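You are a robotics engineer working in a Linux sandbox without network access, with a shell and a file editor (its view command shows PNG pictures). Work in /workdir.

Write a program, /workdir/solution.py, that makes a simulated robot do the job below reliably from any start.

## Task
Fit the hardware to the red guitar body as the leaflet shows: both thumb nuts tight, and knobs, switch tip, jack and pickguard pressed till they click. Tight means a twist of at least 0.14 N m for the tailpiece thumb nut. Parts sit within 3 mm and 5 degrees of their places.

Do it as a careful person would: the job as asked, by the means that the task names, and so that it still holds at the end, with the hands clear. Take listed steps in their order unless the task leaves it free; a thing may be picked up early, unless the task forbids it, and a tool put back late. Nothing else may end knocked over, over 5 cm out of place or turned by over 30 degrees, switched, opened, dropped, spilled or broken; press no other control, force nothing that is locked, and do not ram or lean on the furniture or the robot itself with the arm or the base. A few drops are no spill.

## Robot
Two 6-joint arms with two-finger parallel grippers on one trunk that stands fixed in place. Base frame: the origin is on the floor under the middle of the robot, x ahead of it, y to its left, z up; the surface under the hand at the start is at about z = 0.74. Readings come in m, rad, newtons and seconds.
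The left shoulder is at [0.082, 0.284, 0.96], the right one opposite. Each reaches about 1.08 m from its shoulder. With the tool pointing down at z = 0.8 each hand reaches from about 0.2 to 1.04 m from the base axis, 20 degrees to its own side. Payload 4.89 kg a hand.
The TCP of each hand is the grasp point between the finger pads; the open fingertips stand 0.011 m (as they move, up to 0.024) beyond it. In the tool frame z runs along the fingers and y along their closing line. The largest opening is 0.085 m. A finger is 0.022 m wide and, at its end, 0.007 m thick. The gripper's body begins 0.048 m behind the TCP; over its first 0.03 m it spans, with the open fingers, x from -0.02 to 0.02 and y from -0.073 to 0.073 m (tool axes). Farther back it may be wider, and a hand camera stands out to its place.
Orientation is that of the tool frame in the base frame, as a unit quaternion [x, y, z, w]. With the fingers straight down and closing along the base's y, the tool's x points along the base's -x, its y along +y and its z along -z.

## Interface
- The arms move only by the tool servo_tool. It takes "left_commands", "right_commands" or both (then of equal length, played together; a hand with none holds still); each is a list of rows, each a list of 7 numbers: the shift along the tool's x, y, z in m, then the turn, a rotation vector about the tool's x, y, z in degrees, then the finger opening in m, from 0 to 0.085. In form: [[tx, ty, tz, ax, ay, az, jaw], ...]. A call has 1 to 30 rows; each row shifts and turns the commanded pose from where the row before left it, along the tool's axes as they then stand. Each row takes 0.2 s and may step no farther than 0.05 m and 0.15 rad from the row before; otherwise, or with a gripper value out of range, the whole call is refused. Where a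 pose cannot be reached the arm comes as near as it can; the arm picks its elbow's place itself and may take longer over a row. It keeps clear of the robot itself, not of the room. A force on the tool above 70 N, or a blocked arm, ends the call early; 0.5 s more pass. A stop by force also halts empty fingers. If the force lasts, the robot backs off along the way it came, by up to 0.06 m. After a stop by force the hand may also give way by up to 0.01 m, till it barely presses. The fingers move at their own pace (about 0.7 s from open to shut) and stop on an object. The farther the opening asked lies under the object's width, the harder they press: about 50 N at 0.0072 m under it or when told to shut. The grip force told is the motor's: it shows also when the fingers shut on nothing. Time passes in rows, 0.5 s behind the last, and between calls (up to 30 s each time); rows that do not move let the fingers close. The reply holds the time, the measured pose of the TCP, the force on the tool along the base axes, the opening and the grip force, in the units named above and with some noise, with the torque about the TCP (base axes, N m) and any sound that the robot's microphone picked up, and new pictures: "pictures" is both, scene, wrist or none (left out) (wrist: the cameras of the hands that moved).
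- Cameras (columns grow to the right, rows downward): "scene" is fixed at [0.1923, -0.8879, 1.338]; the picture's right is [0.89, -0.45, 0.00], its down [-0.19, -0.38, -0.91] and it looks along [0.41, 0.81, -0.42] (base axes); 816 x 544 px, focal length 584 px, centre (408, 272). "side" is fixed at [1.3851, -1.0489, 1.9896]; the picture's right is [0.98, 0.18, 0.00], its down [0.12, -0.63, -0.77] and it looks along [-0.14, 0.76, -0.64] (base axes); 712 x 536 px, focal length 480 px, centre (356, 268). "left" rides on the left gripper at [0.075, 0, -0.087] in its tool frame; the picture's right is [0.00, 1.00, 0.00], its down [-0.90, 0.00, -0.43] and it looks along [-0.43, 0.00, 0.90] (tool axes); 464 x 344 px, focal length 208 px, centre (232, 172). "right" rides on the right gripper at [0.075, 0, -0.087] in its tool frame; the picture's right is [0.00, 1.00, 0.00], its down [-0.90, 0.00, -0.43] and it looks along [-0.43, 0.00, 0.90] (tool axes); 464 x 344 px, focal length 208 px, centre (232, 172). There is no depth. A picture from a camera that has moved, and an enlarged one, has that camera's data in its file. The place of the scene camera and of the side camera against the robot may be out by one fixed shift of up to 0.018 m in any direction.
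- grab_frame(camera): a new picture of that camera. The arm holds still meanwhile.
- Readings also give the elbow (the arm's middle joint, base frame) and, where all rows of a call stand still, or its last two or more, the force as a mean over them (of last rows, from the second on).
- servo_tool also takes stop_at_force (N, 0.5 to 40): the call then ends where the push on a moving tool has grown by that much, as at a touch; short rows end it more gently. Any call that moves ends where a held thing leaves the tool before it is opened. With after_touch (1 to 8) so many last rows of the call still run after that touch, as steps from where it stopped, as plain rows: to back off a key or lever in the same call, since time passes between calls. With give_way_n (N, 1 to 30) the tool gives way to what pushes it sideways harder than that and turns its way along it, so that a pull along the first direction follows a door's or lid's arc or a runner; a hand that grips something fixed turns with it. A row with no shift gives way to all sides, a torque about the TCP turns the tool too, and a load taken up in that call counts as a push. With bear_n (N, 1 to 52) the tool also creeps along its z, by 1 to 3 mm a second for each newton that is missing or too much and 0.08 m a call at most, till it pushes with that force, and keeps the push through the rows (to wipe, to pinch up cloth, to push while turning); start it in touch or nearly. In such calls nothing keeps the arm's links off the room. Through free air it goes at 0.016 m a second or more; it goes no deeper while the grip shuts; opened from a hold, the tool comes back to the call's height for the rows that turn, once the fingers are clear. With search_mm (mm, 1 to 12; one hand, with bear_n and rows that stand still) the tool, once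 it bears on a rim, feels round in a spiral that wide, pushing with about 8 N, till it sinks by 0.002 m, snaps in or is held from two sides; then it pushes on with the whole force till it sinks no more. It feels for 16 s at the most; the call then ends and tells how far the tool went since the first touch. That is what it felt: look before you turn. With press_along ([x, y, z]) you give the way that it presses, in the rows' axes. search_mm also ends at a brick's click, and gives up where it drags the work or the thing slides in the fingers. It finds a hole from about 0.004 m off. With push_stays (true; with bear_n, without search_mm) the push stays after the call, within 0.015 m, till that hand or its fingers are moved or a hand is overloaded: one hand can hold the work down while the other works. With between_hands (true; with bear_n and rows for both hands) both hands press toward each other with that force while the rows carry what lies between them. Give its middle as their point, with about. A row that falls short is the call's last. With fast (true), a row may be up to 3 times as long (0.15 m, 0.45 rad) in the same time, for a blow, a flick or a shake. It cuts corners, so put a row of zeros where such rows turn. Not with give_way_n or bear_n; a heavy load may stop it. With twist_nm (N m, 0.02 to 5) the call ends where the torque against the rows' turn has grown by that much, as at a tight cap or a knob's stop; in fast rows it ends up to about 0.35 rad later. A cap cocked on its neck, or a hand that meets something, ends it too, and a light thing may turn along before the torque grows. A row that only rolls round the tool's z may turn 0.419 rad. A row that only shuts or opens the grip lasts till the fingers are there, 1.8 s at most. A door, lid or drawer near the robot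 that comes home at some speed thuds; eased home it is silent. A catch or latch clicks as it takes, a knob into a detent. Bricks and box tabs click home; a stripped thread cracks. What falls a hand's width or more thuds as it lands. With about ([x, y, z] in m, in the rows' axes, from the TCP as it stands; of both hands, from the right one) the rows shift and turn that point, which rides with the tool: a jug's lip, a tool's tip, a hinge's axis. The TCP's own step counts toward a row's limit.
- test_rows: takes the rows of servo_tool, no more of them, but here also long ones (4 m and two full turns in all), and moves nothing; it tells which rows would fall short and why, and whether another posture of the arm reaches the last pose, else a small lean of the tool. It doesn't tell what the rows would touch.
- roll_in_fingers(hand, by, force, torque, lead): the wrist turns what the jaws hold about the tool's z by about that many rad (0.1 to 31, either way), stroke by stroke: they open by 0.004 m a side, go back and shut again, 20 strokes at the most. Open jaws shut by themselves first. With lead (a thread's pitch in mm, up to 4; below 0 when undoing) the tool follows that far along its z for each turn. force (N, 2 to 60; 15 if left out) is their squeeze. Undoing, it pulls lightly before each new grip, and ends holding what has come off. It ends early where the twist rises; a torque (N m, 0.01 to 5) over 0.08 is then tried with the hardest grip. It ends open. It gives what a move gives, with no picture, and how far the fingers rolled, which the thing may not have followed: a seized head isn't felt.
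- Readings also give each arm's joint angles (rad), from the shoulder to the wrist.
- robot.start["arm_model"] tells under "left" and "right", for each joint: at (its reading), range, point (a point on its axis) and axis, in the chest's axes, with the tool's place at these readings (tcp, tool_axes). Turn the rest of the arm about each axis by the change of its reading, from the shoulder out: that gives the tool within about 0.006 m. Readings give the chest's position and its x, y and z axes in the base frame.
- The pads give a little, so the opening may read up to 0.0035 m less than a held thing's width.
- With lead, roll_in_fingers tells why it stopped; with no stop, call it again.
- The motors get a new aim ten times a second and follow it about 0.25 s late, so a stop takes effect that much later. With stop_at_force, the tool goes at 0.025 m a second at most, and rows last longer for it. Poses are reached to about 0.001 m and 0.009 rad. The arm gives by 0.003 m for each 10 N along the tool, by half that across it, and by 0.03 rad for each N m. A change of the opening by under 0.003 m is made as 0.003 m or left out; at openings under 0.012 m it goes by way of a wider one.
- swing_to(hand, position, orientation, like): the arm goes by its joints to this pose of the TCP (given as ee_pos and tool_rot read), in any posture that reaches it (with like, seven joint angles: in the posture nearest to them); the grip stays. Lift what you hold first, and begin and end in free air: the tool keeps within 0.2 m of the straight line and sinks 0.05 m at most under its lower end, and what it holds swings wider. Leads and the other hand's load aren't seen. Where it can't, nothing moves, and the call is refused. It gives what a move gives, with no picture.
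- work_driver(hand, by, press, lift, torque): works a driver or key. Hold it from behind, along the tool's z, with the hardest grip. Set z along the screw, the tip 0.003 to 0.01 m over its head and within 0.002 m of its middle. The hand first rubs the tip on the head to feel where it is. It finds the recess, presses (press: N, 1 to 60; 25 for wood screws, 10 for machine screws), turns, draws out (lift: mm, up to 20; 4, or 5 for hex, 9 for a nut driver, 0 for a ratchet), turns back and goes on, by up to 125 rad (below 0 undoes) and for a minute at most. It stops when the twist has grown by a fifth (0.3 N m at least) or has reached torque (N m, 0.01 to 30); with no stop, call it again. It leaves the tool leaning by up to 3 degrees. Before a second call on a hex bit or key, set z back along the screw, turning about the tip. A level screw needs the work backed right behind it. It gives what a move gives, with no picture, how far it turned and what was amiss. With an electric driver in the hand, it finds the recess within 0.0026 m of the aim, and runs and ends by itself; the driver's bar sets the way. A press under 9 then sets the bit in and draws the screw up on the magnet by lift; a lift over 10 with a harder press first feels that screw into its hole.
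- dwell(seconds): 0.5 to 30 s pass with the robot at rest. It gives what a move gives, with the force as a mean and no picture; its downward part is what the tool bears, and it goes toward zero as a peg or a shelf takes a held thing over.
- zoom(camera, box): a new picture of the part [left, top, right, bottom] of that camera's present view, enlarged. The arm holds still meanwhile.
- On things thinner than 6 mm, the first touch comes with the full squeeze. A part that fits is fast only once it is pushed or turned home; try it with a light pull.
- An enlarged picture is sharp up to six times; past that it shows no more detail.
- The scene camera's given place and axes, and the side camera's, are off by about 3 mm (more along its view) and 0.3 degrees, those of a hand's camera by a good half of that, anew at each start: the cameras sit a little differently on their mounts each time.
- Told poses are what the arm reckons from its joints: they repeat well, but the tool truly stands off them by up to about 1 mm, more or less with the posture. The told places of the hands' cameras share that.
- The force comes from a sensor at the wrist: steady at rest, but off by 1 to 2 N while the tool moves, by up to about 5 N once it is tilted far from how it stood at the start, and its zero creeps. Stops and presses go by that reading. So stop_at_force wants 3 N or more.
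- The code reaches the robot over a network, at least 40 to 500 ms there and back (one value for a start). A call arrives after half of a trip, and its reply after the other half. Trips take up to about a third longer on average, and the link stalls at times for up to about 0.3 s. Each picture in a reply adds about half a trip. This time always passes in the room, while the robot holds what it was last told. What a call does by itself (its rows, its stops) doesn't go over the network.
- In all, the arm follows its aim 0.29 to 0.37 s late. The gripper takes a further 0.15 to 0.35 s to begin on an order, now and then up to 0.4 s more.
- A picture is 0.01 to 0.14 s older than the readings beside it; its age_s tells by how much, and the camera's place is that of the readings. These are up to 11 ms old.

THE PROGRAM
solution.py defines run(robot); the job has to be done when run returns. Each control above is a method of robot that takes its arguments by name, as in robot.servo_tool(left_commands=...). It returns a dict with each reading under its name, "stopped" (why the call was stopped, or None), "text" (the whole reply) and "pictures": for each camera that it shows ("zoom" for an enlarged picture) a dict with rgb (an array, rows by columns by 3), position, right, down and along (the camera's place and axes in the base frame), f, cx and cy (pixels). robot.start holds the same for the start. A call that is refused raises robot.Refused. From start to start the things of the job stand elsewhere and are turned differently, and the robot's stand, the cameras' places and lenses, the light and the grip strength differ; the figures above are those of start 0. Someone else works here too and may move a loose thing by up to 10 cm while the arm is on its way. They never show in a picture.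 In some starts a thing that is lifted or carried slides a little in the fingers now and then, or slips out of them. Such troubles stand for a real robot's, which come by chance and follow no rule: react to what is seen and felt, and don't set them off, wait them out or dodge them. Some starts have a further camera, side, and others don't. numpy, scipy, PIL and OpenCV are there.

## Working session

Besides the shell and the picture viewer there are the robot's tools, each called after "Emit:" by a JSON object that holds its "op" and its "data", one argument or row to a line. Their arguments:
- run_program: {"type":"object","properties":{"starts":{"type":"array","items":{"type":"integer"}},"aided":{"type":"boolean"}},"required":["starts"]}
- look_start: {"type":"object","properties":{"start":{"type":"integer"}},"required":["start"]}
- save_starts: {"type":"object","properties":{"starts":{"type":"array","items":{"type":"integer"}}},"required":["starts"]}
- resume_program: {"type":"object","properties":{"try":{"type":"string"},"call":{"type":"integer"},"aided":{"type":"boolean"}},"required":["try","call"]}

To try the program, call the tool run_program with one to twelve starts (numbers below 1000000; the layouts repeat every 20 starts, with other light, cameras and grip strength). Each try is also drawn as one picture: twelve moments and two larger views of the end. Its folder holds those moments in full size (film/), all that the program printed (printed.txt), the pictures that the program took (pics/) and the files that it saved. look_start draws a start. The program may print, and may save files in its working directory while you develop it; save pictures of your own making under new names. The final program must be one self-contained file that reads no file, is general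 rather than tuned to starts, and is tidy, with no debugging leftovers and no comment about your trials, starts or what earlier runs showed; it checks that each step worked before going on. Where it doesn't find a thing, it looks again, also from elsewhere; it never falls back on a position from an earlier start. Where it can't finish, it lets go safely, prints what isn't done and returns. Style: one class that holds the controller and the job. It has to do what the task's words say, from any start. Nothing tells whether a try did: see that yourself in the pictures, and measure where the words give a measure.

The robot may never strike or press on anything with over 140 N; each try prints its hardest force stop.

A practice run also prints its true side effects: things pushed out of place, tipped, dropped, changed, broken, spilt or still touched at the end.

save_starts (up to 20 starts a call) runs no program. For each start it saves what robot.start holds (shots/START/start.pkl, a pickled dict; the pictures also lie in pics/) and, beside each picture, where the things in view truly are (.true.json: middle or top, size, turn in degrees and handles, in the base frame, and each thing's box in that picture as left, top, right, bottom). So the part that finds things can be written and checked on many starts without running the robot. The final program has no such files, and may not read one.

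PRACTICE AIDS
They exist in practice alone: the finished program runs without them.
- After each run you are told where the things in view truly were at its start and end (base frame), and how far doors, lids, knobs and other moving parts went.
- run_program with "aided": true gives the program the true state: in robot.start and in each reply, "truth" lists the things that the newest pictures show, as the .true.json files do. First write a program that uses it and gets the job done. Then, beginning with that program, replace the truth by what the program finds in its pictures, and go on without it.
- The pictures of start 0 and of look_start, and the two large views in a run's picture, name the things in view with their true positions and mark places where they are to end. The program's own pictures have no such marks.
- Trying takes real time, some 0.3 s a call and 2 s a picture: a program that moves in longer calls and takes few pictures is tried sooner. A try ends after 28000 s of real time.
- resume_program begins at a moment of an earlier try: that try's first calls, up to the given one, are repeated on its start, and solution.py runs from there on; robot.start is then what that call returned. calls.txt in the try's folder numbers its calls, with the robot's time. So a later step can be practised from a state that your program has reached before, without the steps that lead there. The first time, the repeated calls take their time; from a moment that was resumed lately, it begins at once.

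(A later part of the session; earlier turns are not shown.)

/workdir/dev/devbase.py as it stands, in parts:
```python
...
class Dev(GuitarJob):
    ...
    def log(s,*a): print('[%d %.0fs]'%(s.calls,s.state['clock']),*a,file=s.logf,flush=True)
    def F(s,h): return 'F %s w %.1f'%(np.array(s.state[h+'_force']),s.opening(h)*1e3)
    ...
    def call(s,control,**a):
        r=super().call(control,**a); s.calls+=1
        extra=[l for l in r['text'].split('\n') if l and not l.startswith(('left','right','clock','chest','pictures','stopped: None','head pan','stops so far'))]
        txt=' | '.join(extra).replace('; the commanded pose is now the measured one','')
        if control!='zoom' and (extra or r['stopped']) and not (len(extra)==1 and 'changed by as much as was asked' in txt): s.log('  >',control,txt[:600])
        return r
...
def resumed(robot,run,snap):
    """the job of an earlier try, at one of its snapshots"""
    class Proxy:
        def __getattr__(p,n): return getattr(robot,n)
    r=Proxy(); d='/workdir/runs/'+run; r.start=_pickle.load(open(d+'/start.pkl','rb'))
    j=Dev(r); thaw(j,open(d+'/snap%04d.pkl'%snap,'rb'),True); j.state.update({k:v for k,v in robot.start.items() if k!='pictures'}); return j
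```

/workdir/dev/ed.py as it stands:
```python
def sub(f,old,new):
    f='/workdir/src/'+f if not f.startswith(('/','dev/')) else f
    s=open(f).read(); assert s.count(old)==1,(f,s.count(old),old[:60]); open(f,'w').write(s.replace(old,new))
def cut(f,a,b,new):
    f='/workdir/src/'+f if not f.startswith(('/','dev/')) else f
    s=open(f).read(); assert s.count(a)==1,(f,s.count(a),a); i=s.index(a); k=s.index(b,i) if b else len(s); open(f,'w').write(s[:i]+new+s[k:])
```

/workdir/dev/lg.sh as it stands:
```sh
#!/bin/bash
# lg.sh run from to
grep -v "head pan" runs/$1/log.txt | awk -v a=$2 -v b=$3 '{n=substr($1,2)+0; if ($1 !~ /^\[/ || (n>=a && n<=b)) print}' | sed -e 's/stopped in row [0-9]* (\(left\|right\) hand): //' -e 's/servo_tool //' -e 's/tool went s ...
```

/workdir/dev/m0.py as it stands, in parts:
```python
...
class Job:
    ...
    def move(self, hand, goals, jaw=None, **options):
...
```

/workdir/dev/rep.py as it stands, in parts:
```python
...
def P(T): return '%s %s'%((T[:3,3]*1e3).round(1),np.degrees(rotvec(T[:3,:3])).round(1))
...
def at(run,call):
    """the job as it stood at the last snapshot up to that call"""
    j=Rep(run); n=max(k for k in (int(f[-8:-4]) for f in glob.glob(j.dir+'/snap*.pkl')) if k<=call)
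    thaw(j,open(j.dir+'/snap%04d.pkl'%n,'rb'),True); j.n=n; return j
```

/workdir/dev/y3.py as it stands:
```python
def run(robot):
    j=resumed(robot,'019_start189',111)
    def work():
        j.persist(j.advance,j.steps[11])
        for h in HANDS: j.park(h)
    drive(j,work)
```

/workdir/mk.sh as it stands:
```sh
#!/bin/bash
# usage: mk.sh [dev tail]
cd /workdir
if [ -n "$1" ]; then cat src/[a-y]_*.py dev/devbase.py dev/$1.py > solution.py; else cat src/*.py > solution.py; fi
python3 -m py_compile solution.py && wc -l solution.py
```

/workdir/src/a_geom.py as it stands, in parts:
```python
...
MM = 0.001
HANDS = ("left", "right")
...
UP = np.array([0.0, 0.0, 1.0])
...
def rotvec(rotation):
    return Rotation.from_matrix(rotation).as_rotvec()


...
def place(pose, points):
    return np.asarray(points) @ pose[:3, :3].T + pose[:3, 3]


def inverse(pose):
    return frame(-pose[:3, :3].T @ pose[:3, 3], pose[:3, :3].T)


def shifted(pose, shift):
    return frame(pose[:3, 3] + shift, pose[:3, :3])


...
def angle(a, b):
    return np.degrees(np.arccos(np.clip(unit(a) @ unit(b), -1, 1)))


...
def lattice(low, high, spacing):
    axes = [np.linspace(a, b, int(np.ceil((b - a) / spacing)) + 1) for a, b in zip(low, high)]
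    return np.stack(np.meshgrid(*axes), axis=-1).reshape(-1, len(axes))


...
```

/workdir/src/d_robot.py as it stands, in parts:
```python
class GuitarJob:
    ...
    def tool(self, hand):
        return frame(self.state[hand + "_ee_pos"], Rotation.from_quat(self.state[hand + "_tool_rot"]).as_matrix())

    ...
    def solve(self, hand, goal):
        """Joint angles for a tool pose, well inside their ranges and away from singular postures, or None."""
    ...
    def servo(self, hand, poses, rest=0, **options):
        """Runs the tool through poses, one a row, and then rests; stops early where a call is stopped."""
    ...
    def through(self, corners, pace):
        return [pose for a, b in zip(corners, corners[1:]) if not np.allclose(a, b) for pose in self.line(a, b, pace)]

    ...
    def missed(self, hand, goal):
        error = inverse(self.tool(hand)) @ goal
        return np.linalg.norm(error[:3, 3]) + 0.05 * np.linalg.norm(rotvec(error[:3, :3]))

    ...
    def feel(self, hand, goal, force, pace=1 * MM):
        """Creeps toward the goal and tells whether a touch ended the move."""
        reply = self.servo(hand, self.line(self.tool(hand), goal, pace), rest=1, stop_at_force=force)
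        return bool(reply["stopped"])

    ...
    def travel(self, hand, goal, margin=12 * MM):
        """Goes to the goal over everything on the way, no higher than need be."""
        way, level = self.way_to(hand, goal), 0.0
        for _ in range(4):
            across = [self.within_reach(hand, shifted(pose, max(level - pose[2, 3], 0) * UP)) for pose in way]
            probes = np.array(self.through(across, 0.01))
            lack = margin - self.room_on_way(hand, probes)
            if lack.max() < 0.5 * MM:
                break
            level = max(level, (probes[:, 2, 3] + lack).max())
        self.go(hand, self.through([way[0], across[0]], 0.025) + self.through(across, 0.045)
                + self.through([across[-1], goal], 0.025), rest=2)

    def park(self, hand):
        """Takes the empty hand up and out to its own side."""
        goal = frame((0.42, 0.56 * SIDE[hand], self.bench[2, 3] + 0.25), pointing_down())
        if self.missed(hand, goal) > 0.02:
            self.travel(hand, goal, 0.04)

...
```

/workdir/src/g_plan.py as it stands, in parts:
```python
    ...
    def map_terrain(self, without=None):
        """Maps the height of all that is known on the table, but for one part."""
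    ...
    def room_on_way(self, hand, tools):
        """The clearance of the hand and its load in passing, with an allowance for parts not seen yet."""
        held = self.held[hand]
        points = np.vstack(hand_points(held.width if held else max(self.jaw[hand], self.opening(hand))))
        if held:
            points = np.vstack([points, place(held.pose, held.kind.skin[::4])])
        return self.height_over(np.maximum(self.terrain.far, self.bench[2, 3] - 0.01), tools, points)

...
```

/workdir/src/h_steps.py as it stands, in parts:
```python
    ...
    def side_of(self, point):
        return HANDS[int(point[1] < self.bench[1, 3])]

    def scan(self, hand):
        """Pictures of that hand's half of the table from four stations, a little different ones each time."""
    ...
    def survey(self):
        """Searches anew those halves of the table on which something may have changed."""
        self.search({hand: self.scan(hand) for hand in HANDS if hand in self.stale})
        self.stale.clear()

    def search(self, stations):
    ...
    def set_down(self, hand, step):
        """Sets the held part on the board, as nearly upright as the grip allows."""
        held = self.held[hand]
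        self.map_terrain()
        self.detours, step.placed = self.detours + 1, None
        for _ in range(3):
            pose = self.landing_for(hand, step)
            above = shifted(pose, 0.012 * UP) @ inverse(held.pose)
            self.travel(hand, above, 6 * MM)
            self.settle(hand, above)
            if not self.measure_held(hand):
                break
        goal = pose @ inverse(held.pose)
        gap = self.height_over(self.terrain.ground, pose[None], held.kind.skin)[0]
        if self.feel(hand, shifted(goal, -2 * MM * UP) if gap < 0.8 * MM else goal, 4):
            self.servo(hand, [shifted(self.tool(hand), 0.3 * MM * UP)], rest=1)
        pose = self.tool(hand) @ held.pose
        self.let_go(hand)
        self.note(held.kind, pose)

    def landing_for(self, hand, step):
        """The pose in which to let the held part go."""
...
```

```bash
cd /workdir && dev/lg.sh 020_start189 0 999 190 | grep -vE "last look|body 0"; ./mk.sh x2
```

```text
[117 152s] inspect switch tip [587.  -98.6 746.9] tilt 89.9 share 0.80 rating 0.47 | truth d [-0.   0.4  0.9] tilt 90
[117 152s] plan NONE
[117 152s] PUSH NONE
[123 162s] inspect jack [ 591.4 -132.9  754.6] tilt 0.5 share 0.79 rating 0.53 | truth d [-0.6  0.1  1.6] tilt 0
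[123 162s] plan aside right cost 32.1 lean 0 grip lean 0 width 14.8 spread 29.0 in hand [ 0.   0.  31.8] [  -0. -180.   -0.] t 0
[135 182s]   held 0.81  [-0.4 -0.1  0.1] [ 0.4 -0.3 -0.2] w 16.0
[141 190s]   held 0.83  [-0.2  0.   0.2] [ 0.  -0.4  0.3] w 16.0
[144 196s]     let go F [-0.2 -0.6  0.4] w 16.0 sprang [0.1 0.  0. ]
[145 198s] set down [ 661.  -159.9  763. ] tilt 1 lean 2
[151 204s] inspect switch tip [587.  -98.6 746.7] tilt 90.1 share 0.82 rating 0.49 | truth d [-0.   0.4  0.7] tilt 90
[151 204s] plan upright right cost 19.9 lean 60 grip lean 30 width 11.8 spread 26.0 in hand [-6.  -0.  24.6] [173.9   0.  -46.6] t 0
[167 234s]   held 0.62  [-0.4  0.   0. ] [-0.2 -0.2  0.1] w 10.9
[170 245s] TROUBLE the right hand fell short of its goal
[174 251s] TROUBLE the right hand fell short of its goal
[182 262s]   held 0.68  [ 0.1 -0.   0.1] [ 0.   0.1 -0. ] w 10.4
[184 267s]     let go F [1.2 0.3 0.3] w 10.4 sprang [-0.1  0.  -0.1]
[185 269s] set down [ 734.9 -175.2  758.7] tilt 0 lean 31
[191 275s] inspect switch tip [ 734.6 -175.1  757. ] tilt 0.2 share 0.67 rating 0.41 | truth d [-0.4 -0.1  0. ] tilt 0
[191 275s] plan seat right cost 1.8 lean 0 grip lean 0 width 11.8 spread 26.0 in hand [-0.   0.  19.8] [  46.6 -173.9   -0. ] t 1
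[206 300s]   held 0.81  [-0.5 -0.  -0.2] [-0.1 -0.1  0. ] w 12.0
[214 308s]   held 0.76  [-0.  0.  0.] [ 0.  -0.2  0. ] w 12.0
[218 314s]     over [ 0.4 -0.3 11.8] F [ 0.  -0.5  0.1] w 12.0
[219 317s]     felt [ 0.6 -0.2  5.4] F [0.3 0.2 1.5] w 12.0
[220 320s]   > heard: snap
[220 320s]     felt [0.6 0.  0.7] F [ 1.3 -0.3  8. ] w 12.0
[222 323s]     let go F [1.8 0.1 5.4] w 12.0 sprang [-0.1 -0.1  0.1]
[232 331s] EXAM switch tip ok share 0.69 aside 0.1 above 0.8 lean 0.1 fast | truth d [-0.5  0.4  0.4] tilt 1
2441 solution.py
```

```bash
cd /workdir && ls runs/020_start189 | tr '\n' ' '; sed -n 160,185p runs/020_start189/calls.txt; cat > /tmp/t12.py <<'E'
exec(open('/workdir/dev/rep.py').read())
for n in (167,171,175,185):
    j=at('020_start189',n); print(j.n,P(j.tool('right')),'lean %.0f'%angle(j.tool('right')[:3,2],-UP),j.tool('right')[:3,2].round(2).tolist(),np.round(j.state['right_joint angles'],2).tolist(),j.state['right_elbow'])
    if j.held['right']:
        pose=j.landing_for('right',j.steps[11]); g=shifted(pose,.012*UP)@inverse(j.held['right'].pose); print('   goal',P(g),j.solve('right',g).round(2).tolist())
        j.go=lambda h,poses,rest=1:[print('      ',P(p),'lean %.0f'%angle(p[:3,2],-UP),None if j.solve(h,p) is None else j.solve(h,p).round(2).tolist()) for p in poses[::2]]
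        j.travel('right',g,0.006)
print(j.robot.start['arm_model']['right']['range'])
E
OMP_NUM_THREADS=1 python3 /tmp/t12.py
```

```text
calls.txt film film.png log.txt o0117_insp_switch_tip.jpg o0123_insp_jack.jpg o0135_held_jack.jpg o0141_held_jack.jpg o0151_insp_switch_tip.jpg o0167_held_switch_tip.jpg o0182_held_switch_tip.jpg o0191_insp_switch_tip.jpg o0206_held_switch_tip.jpg o0214_held_switch_tip.jpg o0232_exam_switch_tip.jpg pics printed.txt snap0111.pkl snap0135.pkl snap0145.pkl snap0167.pkl snap0172.pkl snap0176.pkl snap0185.pkl snap0206.pkl snap0223.pkl solution.py start.pkl 160 223.8 s servo_tool
161 225.2 s servo_tool
162 226.7 s servo_tool
163 228.1 s servo_tool
164 229.6 s servo_tool
165 231.2 s servo_tool
166 233.9 s servo_tool
167 233.9 s zoom
168 241.1 s servo_tool
169 244.0 s servo_tool
170 245.2 s servo_tool
171 246.5 s servo_tool
172 248.5 s servo_tool
173 250.0 s servo_tool
174 251.3 s servo_tool
175 252.5 s servo_tool
176 254.6 s servo_tool
177 256.1 s servo_tool
178 257.5 s servo_tool
179 259.0 s servo_tool
180 260.4 s servo_tool
181 261.9 s servo_tool
182 261.9 s zoom
183 265.2 s servo_tool
184 266.9 s servo_tool
185 268.6 s servo_tool
167 [569.2 -97.4 799.9] [151.2   0.5  86.3] lean 60 [0.86, -0.09, -0.5] [0.55, 0.88, 0.0, 2.13, 3.95, 2.12, -2.88] [0.335, -0.2421, 1.2302]
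   goal [ 716.8 -179.9  788.6] [-19.6 148.8   4.9] [0.14, 0.7, 0.0, 1.9, 3.12, 1.51, -0.11]
       [569.2 -97.4 812.8] [151.2   0.5  86.3] lean 60 [0.55, 0.85, 0.0, 2.14, 3.93, 2.12, -2.88]
       [ 582.  -104.6  812.8] [-156.1   17.9  -85.1] lean 57 [0.51, 0.81, 0.0, 2.14, 3.86, 2.07, -2.64]
       [ 594.9 -111.7  812.8] [-149.4   35.7  -77.4] lean 54 [0.47, 0.78, 0.0, 2.14, 3.79, 2.01, -2.41]
       [ 607.7 -118.9  812.8] [-141.2   52.5  -69.3] lean 51 [0.43, 0.75, 0.0, 2.13, 3.72, 1.96, -2.17]
       [ 620.6 -126.1  812.8] [-131.7   68.4  -60.8] lean 48 [0.4, 0.73, 0.0, 2.12, 3.64, 1.9, -1.93]
       [ 630.2 -131.5  812.8] [-123.7   79.7  -54.3] lean 46 [0.37, 0.71, 0.0, 2.1, 3.58, 1.86, -1.75]
       [ 636.6 -135.   812.8] [-118.    86.9  -49.9] lean 45 [0.35, 0.7, 0.0, 2.1, 3.54, 1.83, -1.63]
       [ 643.  -138.6  812.8] [-111.9   93.8  -45.4] lean 44 [0.33, 0.69, 0.0, 2.08, 3.51, 1.81, -1.51]
       [ 649.4 -142.2  812.8] [-105.5  100.5  -41. ] lean 42 [0.31, 0.68, 0.0, 2.07, 3.47, 1.78, -1.39]
       [ 655.9 -145.8  812.8] [-98.8 106.8 -36.5] lean 41 [0.29, 0.68, 0.0, 2.06, 3.43, 1.76, -1.27]
       [ 662.3 -149.4  812.8] [-91.8 112.8 -32. ] lean 40 [0.28, 0.67, 0.0, 2.05, 3.39, 1.73, -1.15]
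       [ 668.7 -153.   812.8] [-84.4 118.5 -27.5] lean 38 [0.26, 0.66, 0.0, 2.03, 3.35, 1.7, -1.02]
       [ 675.1 -156.6  812.8] [-76.7 123.8 -23. ] lean 37 [0.24, 0.66, 0.0, 2.02, 3.31, 1.68, -0.9]
       [ 681.5 -160.1  812.8] [-68.7 128.8 -18.6] lean 36 [0.23, 0.65, 0.0, 2.0, 3.27, 1.65, -0.78]
       [ 688.  -163.7  812.8] [-60.5 133.4 -14.2] lean 35 [0.21, 0.65, 0.0, 1.98, 3.24, 1.63, -0.66]
       [ 694.4 -167.3  812.8] [-51.9 137.6  -9.8] lean 34 [0.19, 0.65, 0.0, 1.97, 3.2, 1.6, -0.54]
       [ 700.8 -170.9  812.8] [-43.  141.3  -5.5] lean 32 [0.18, 0.65, 0.0, 1.95, 3.16, 1.58, -0.42]
       [ 707.2 -174.5  812.8] [-33.8 144.7  -1.3] lean 31 [0.16, 0.65, 0.0, 1.93, 3.13, 1.55, -0.29]
       [ 713.6 -178.1  812.8] [-24.4 147.6   2.8] lean 30 [0.15, 0.65, 0.0, 1.91, 3.09, 1.53, -0.17]
       [ 716.8 -179.9  788.6] [-19.6 148.8   4.9] lean 30 [0.14, 0.7, 0.0, 1.9, 3.12, 1.51, -0.11]
167 [569.2 -97.4 799.9] [151.2   0.5  86.3] lean 60 [0.86, -0.09, -0.5] [0.55, 0.88, 0.0, 2.13, 3.95, 2.12, -2.88] [0.335, -0.2421, 1.2302]
   goal [ 716.8 -179.9  788.6] [-19.6 148.8   4.9] [0.14, 0.7, 0.0, 1.9, 3.12, 1.51, -0.11]
       [569.2 -97.4 812.8] [151.2   0.5  86.3] lean 60 [0.55, 0.85, 0.0, 2.14, 3.93, 2.12, -2.88]
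       [ 582.  -104.6  812.8] [-156.1   17.9  -85.1] lean 57 [0.51, 0.81, 0.0, 2.14, 3.86, 2.07, -2.64]
       [ 594.9 -111.7  812.8] [-149.4   35.7  -77.4] lean 54 [0.47, 0.78, 0.0, 2.14, 3.79, 2.01, -2.41]
       [ 607.7 -118.9  812.8] [-141.2   52.5  -69.3] lean 51 [0.43, 0.75, 0.0, 2.13, 3.72, 1.96, -2.17]
       [ 620.6 -126.1  812.8] [-131.7   68.4  -60.8] lean 48 [0.4, 0.73, 0.0, 2.12, 3.64, 1.9, -1.93]
       [ 630.2 -131.5  812.8] [-123.7   79.7  -54.3] lean 46 [0.37, 0.71, 0.0, 2.1, 3.58, 1.86, -1.75]
       [ 636.6 -135.   812.8] [-118.    86.9  -49.9] lean 45 [0.35, 0.7, 0.0, 2.1, 3.54, 1.83, -1.63]
       [ 643.  -138.6  812.8] [-111.9   93.8  -45.4] lean 44 [0.33, 0.69, 0.0, 2.08, 3.51, 1.81, -1.51]
       [ 649.4 -142.2  812.8] [-105.5  100.5  -41. ] lean 42 [0.31, 0.68, 0.0, 2.07, 3.47, 1.78, -1.39]
       [ 655.9 -145.8  812.8] [-98.8 106.8 -36.5] lean 41 [0.29, 0.68, 0.0, 2.06, 3.43, 1.76, -1.27]
       [ 662.3 -149.4  812.8] [-91.8 112.8 -32. ] lean 40 [0.28, 0.67, 0.0, 2.05, 3.39, 1.73, -1.15]
       [ 668.7 -153.   812.8] [-84.4 118.5 -27.5] lean 38 [0.26, 0.66, 0.0, 2.03, 3.35, 1.7, -1.02]
       [ 675.1 -156.6  812.8] [-76.7 123.8 -23. ] lean 37 [0.24, 0.66, 0.0, 2.02, 3.31, 1.68, -0.9]
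       [ 681.5 -160.1  812.8] [-68.7 128.8 -18.6] lean 36 [0.23, 0.65, 0.0, 2.0, 3.27, 1.65, -0.78]
       [ 688.  -163.7  812.8] [-60.5 133.4 -14.2] lean 35 [0.21, 0.65, 0.0, 1.98, 3.24, 1.63, -0.66]
       [ 694.4 -167.3  812.8] [-51.9 137.6  -9.8] lean 34 [0.19, 0.65, 0.0, 1.97, 3.2, 1.6, -0.54]
       [ 700.8 -170.9  812.8] [-43.  141.3  -5.5] lean 32 [0.18, 0.65, 0.0, 1.95, 3.16, 1.58, -0.42]
       [ 707.2 -174.5  812.8] [-33.8 144.7  -1.3] lean 31 [0.16, 0.65, 0.0, 1.93, 3.13, 1.55, -0.29]
       [ 713.6 -178.1  812.8] [-24.4 147.6   2.8] lean 30 [0.15, 0.65, 0.0, 1.91, 3.09, 1.53, -0.17]
       [ 716.8 -179.9  788.6] [-19.6 148.8   4.9] lean 30 [0.14, 0.7, 0.0, 1.9, 3.12, 1.51, -0.11]
172 [ 715.5 -182.2  810.6] [-20.  149.5   3.9] lean 29 [0.48, 0.11, -0.87] [0.14, 0.65, 0.0, 1.9, 3.05, 1.53, -0.12] [0.3142, -0.377, 1.2981]
   goal [ 716.8 -179.9  788.6] [-19.6 148.8   4.9] [0.14, 0.7, 0.0, 1.9, 3.12, 1.51, -0.11]
       [ 716.8 -179.9  809.9] [-19.6 148.8   4.9] lean 30 [0.14, 0.66, 0.0, 1.9, 3.08, 1.51, -0.11]
185 [ 700.2 -183.9  807.7] [-19.7 148.3   5. ] lean 31 [0.49, 0.13, -0.86] [0.13, 0.64, 0.0, 1.96, 3.13, 1.51, -0.11] [0.311, -0.3791, 1.3009]
[[-2.96706, 2.96706], [-1.65806, 1.95477], [0.0, 0.0], [0.03491, 2.86234], [-1.15192, 4.76475], [-2.96706, 2.96706], [-3.05433, 3.05433]]
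```

```bash
cd /workdir && cat > dev/y4.py <<'E'
def run(robot):
    j=resumed(robot,'020_start189',167)
    pose=j.landing_for('right',j.steps[11]); g=shifted(pose,.012*UP)@inverse(j.held['right'].pose); j.log('goal',P(g))
    def go(h,poses,rest=1):
        path=[j.tool(h)]+poses
        for k in range(0,len(poses),4):
            steps=[inverse(a)@b for a,b in zip(path[k:k+4],path[k+1:k+5])]
            rows=[[*s[:3,3].tolist(),*np.degrees(rotvec(s[:3,:3])).tolist(),0.0] for s in steps]
            r=j.call('servo_tool',right_commands=rows,pictures='scene' if k%8==0 else 'none'); want=path[k+len(rows)]
            j.log(P(want),'err',P(inverse(want)@j.tool(h)),j.F(h),np.round(j.state['right_joint angles'],2).tolist(),[t['centre'] for t in j.state.get('truth',[]) if 'jack' in t['name']])
    j.go=go
    j.travel('right',g,0.006)
E
./mk.sh y4
```

```text
2451 solution.py
```

Emit:
{"op": "resume_program", "data": {
  "try": "020_start189",
  "call": 167,
  "aided": true
}}

```text
start 189: the program ran to its end; ended at 254 s after 10 calls; force stops 0; side effects: eg tip is still touched; eg jack is still touched; picture: runs/021_start189/film.png
truly, at the start (base frame, m): cream bar pickup middle [0.924, 0.27, 0.761], turned 82.0 degrees; black bar pickup middle [0.843, 0.412, 0.761], turned -9.0 degrees; six-saddle bridge middle [0.629, 0.0, 0.755], turned 8.0 degrees; stop tailpiece middle [0.699, 0.387, 0.754], turned -126.0 degrees; control plate middle [0.929, -0.255, 0.764], turned -126.0 degrees; amber control knob middle [0.81, -0.215, 0.757], turned -90.0 degrees; amber control knob middle [0.825, -0.256, 0.757], turned 16.0 degrees; amber control knob middle [0.675, -0.238, 0.757], turned -129.0 degrees; tailpiece thumb nut middle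 [0.633, 0.296, 0.754], turned 30.0 degrees; tailpiece thumb nut middle [0.778, 0.291, 0.754], turned -91.0 degrees; switch tip middle [0.587, -0.099, 0.746], turned -93.0 degrees; output jack cup middle [0.592, -0.133, 0.753], turned -20.0 degrees; raised pickguard middle [0.672, -0.335, 0.753], turned -84.0 degrees; half-size guitar body middle [0.784, 0.045, 0.779], turned -90.0 degrees; guitar work board middle [0.765, 0.04, 0.752], turned -90.0 degrees; yellow patch plug middle [0.855, -0.402, 0.747], turned -90.0 degrees
truly, at the end (base frame, m): cream bar pickup middle [0.924, 0.27, 0.761], turned 82.0 degrees; black bar pickup middle [0.843, 0.412, 0.761], turned -9.0 degrees; six-saddle bridge middle [0.629, 0.0, 0.755], turned 8.0 degrees; stop tailpiece middle [0.699, 0.387, 0.754], turned -126.0 degrees; control plate middle [0.695, 0.119, 0.788], turned -90.0 degrees; amber control knob middle [0.81, -0.215, 0.757], turned -90.0 degrees; amber control knob middle [0.825, -0.256, 0.757], turned 16.0 degrees; amber control knob middle [0.675, -0.238, 0.757], turned -129.0 degrees; tailpiece thumb nut middle [0.633, 0.296, 0.754], turned 30.0 degrees; tailpiece thumb nut middle [0.778, 0.291, 0.754], turned -91.0 degrees; switch tip middle [0.736, -0.173, 0.78], turned 123.0 degrees; output jack cup middle [0.719, -0.178, 0.761], turned 12.0 degrees; raised pickguard middle [0.672, -0.335, 0.753], turned -84.0 degrees; guitar work board middle [0.765, 0.04, 0.752], turned -90.0 degrees; half-size guitar body middle [0.784, 0.045, 0.779], turned -90.0 degrees; yellow patch plug middle [0.855, -0.402, 0.747], turned -90.0 degrees
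```

```bash
cd /workdir && cat runs/021_start189/log.txt | cut -c1-330
```

```text
[167 234s] goal [ 716.8 -179.9  788.6] [-19.6 148.8   4.9]
[168 241s] [ 588.2 -108.1  812.8] [-152.9   26.9  -81.3] err [ 0.3 -0.4 -0.1] [-0.1  0.2 -0.1] F [ 0.9  0.3 -0.3] w 10.9 [0.49, 0.8, 0.0, 2.14, 3.83, 2.04, -2.53] [[0.718, -0.179, 0.762]]
[169 243s] [ 613.9 -122.4  812.8] [-136.6   60.6  -65.1] err [-0.2 -0.3  0.1] [ 0.   0.2 -0.3] F [ 1.2  0.2 -0.4] w 10.9 [0.42, 0.74, 0.0, 2.12, 3.68, 1.93, -2.05] [[0.718, -0.179, 0.762]]
[170 244s] [ 633.2 -133.2  812.8] [-120.9   83.3  -52.1] err [ 0.  -0.3 -0.1] [ 0.2  0.4 -0.2] F [ 1.4  0.5 -0.2] w 10.9 [0.36, 0.71, 0.0, 2.1, 3.57, 1.86, -1.69] [[0.718, -0.179, 0.762]]
[171 246s] [ 646.1 -140.4  812.8] [-108.8   97.2  -43.2] err [-0.4 -0.8 -0.1] [ 0.   0.5 -0.3] F [ 1.2 -0.1 -0.1] w 10.9 [0.33, 0.69, 0.0, 2.08, 3.48, 1.81, -1.44] [[0.718, -0.179, 0.762]]
[172 247s] [ 658.9 -147.6  812.8] [-95.3 109.8 -34.2] err [-0.3 -0.6 -0.6] [0.2 0.4 0.1] F [ 0.9  0.3 -0.5] w 10.9 [0.29, 0.67, 0.0, 2.05, 3.41, 1.75, -1.2] [[0.718, -0.179, 0.762]]
[173 248s] [ 671.8 -154.7  812.8] [-80.6 121.1 -25.2] err [-0.8 -0.6 -1. ] [ 0.5 -0.  -0.3] F [ 1.1  0.2 -0.6] w 10.9 [0.26, 0.66, 0.0, 2.02, 3.34, 1.7, -0.97] [[0.718, -0.179, 0.762]]
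[174 250s] [ 684.7 -161.9  812.8] [-64.6 131.1 -16.4] err [-0.7  0.1 -0.1] [0.1 0.1 0.1] F [ 1.1 -0.1 -0.7] w 10.9 [0.22, 0.65, 0.0, 1.99, 3.25, 1.65, -0.72] [[0.718, -0.179, 0.762]]
[175 252s] [ 697.5 -169.1  812.8] [-47.5 139.5  -7.7] err [-0.4  0.1 -0.8] [0.2 0.1 0.2] F [ 0.4  0.7 -0.4] w 10.9 [0.19, 0.65, 0.0, 1.96, 3.18, 1.59, -0.47] [[0.718, -0.179, 0.762]]
[176 253s] [ 710.4 -176.3  812.8] [-29.2 146.2   0.8] err [-0.   0.1 -1.1] [ 0.3 -0.2 -0.3] F [ 0.6  1.1 -0.3] w 10.9 [0.16, 0.65, 0.0, 1.92, 3.11, 1.54, -0.23] [[0.718, -0.179, 0.762]]
[177 254s] [ 716.8 -179.9  788.6] [-19.6 148.8   4.9] err [-5.9  2.  -8.5] [ 0.1 -0.8 -0.3] F [ 0.1  3.8 19. ] w 10.9 [0.14, 0.69, 0.0, 1.9, 3.12, 1.51, -0.11] [[0.719, -0.178, 0.761]]
```

```bash
cd /workdir && cat > /tmp/e5.py <<'E'
exec(open('/workdir/dev/ed.py').read())
cut('d_robot.py','''        self.go(hand, self.through([way[0], across[0]], 0.025)''','''    def park(''','''        low = self.room_on_way(hand, goal[None])[0] < 0
        self.go(hand, self.through([way[0], across[0]], 0.025) + self.through(across, 0.045)
                + ([] if low else self.through([across[-1], goal], 0.025)), rest=2)
        if low and self.feel(hand, goal, 7, 5 * MM):
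            self.bumped(hand)

    def bumped(self, hand):
        """Maps something unknown under the fingers, till the table is searched again, and gives up the move."""
        tips = place(self.tool(hand), (0, 0, 0.02))
        lump = tips + lattice((-0.025, -0.025, 0), (0.025, 0.025, 0), 2.5 * MM)
        self.clutter["bumps"] = np.vstack([self.clutter.get("bumps", lump), lump])
        self.stale.add(self.side_of(tips))
        self.map_terrain()
        raise RuntimeError(f"something is in the way of the {hand} hand")

''')
sub('h_steps.py','''        self.search({hand: self.scan(hand) for hand in HANDS if hand in self.stale})
''','''        stations = {hand: self.scan(hand) for hand in HANDS if hand in self.stale}
        self.clutter.pop("bumps", None)
        self.search(stations)
''')
sub('h_steps.py','''            self.servo(hand, [shifted(self.tool(hand), 0.3 * MM * UP)], rest=1)
        pose = self.tool(hand) @ held.pose
''','''            if self.missed(hand, goal) > 7 * MM:
                self.bumped(hand)
            self.servo(hand, [shifted(self.tool(hand), 0.3 * MM * UP)], rest=1)
        pose = self.tool(hand) @ held.pose
''')
E
python3 /tmp/e5.py; sed -i 's/111/167/; s/019_start189/020_start189/' dev/y3.py; ./mk.sh y3
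```

```text
2461 solution.py
```

Emit:
{"op": "resume_program", "data": {
  "try": "020_start189",
  "call": 167,
  "aided": true
}}

```text
start 189: the program ran to its end; ended at 383 s after 91 calls; force stops 0; side effects: none; picture: runs/022_start189/film.png
truly, at the start (base frame, m): cream bar pickup middle [0.924, 0.27, 0.761], turned 82.0 degrees; black bar pickup middle [0.843, 0.412, 0.761], turned -9.0 degrees; six-saddle bridge middle [0.629, 0.0, 0.755], turned 8.0 degrees; stop tailpiece middle [0.699, 0.387, 0.754], turned -126.0 degrees; control plate middle [0.929, -0.255, 0.764], turned -126.0 degrees; amber control knob middle [0.81, -0.215, 0.757], turned -90.0 degrees; amber control knob middle [0.825, -0.256, 0.757], turned 16.0 degrees; amber control knob middle [0.675, -0.238, 0.757], turned -129.0 degrees; tailpiece thumb nut middle [0.633, 0.296, 0.754], turned 30.0 degrees; tailpiece thumb nut middle [0.778, 0.291, 0.754], turned -91.0 degrees; switch tip middle [0.587, -0.099, 0.746], turned -93.0 degrees; output jack cup middle [0.592, -0.133, 0.753], turned -20.0 degrees; raised pickguard middle [0.672, -0.335, 0.753], turned -84.0 degrees; half-size guitar body middle [0.784, 0.045, 0.779], turned -90.0 degrees; guitar work board middle [0.765, 0.04, 0.752], turned -90.0 degrees; yellow patch plug middle [0.855, -0.402, 0.747], turned -90.0 degrees
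truly, at the end (base frame, m): cream bar pickup middle [0.924, 0.27, 0.761], turned 82.0 degrees; black bar pickup middle [0.843, 0.412, 0.761], turned -9.0 degrees; six-saddle bridge middle [0.629, 0.0, 0.755], turned 8.0 degrees; stop tailpiece middle [0.699, 0.387, 0.754], turned -126.0 degrees; control plate middle [0.695, 0.119, 0.788], turned -90.0 degrees; amber control knob middle [0.81, -0.215, 0.757], turned -90.0 degrees; amber control knob middle [0.825, -0.256, 0.757], turned 16.0 degrees; amber control knob middle [0.675, -0.238, 0.757], turned -129.0 degrees; tailpiece thumb nut middle [0.633, 0.296, 0.754], turned 30.0 degrees; tailpiece thumb nut middle [0.778, 0.291, 0.754], turned -91.0 degrees; switch tip middle [0.695, 0.069, 0.804], turned 163.0 degrees; output jack cup middle [0.718, -0.179, 0.761], turned 9.0 degrees; raised pickguard middle [0.672, -0.335, 0.753], turned -84.0 degrees
fitted 2 cpu 44 MB 404
```

```bash
cd /workdir && dev/lg.sh 022_start189 0 999 190 | grep -vE "last look|body 0"; ./mk.sh x2
```

```text
[170 251s] TROUBLE something is in the way of the right hand
[179 264s]   held 0.86  [-0.2 -0.1  0.2] [-0.2 -0.8  0.1] w 10.9
[181 270s]     let go F [1.1 0.5 0.4] w 10.9 sprang [ 0.   0.  -0.1]
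[182 272s] set down [ 748.7 -309.6  758.9] tilt 0 lean 30
[210 282s] SURVEY ['right'] 33s pickguard [ 671. -334.  755.] t9 0.83/0.57; bridge [629.   0. 756.] t0 0.59/0.39; knob [ 824. -256.  759.] t10 0.61/0.36; knob [ 810. -215.  757.] t0 0.55/0.3
[216 319s] inspect switch tip [ 748.4 -309.9  757.6] tilt 0.6 share 0.67 rating 0.41 | truth d [-0.6  0.1  0.6] tilt 0
[216 319s] plan seat right cost 1.8 lean 1 grip lean 0 width 11.8 spread 26.0 in hand [-0.   0.  19.8] [  -0. -180.   -0.] t 2
[231 344s]   held 0.78  [-0.2  0.   0. ] [-0.1  0.2  0. ] w 11.2
[239 353s]   held 0.64  [-0. -0.  0.] [-0.   0.4  0. ] w 11.2
[243 360s]     over [-0.2 -0.3 11.6] F [ 0.  -0.4  0.4] w 11.2
[244 363s]     felt [ 0.9 -0.2  4.9] F [ 1.2  0.  -0.4] w 11.2
[245 366s]   > heard: snap
[245 366s]     felt [ 0.6 -0.1  1.2] F [ 1.2 -0.4  8.3] w 11.2
[247 369s]     let go F [2.1 0.1 5.5] w 11.2 sprang [0. 0. 0.]
[257 377s] EXAM switch tip ok share 0.66 aside 0.2 above 0.8 lean 0.1 fast | truth d [-0.4  0.5  0.6] tilt 1
2457 solution.py
```

```bash
cd /workdir && ./mk.sh x2 && tail -3 solution.py
```

```text
2457 solution.py
    j=Dev(r); thaw(j,open(d+'/snap%04d.pkl'%snap,'rb'),True); j.state.update({k:v for k,v in robot.start.items() if k!='pictures'}); return j
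def run(robot):
    j=Dev(robot); drive(j,j.work)
```

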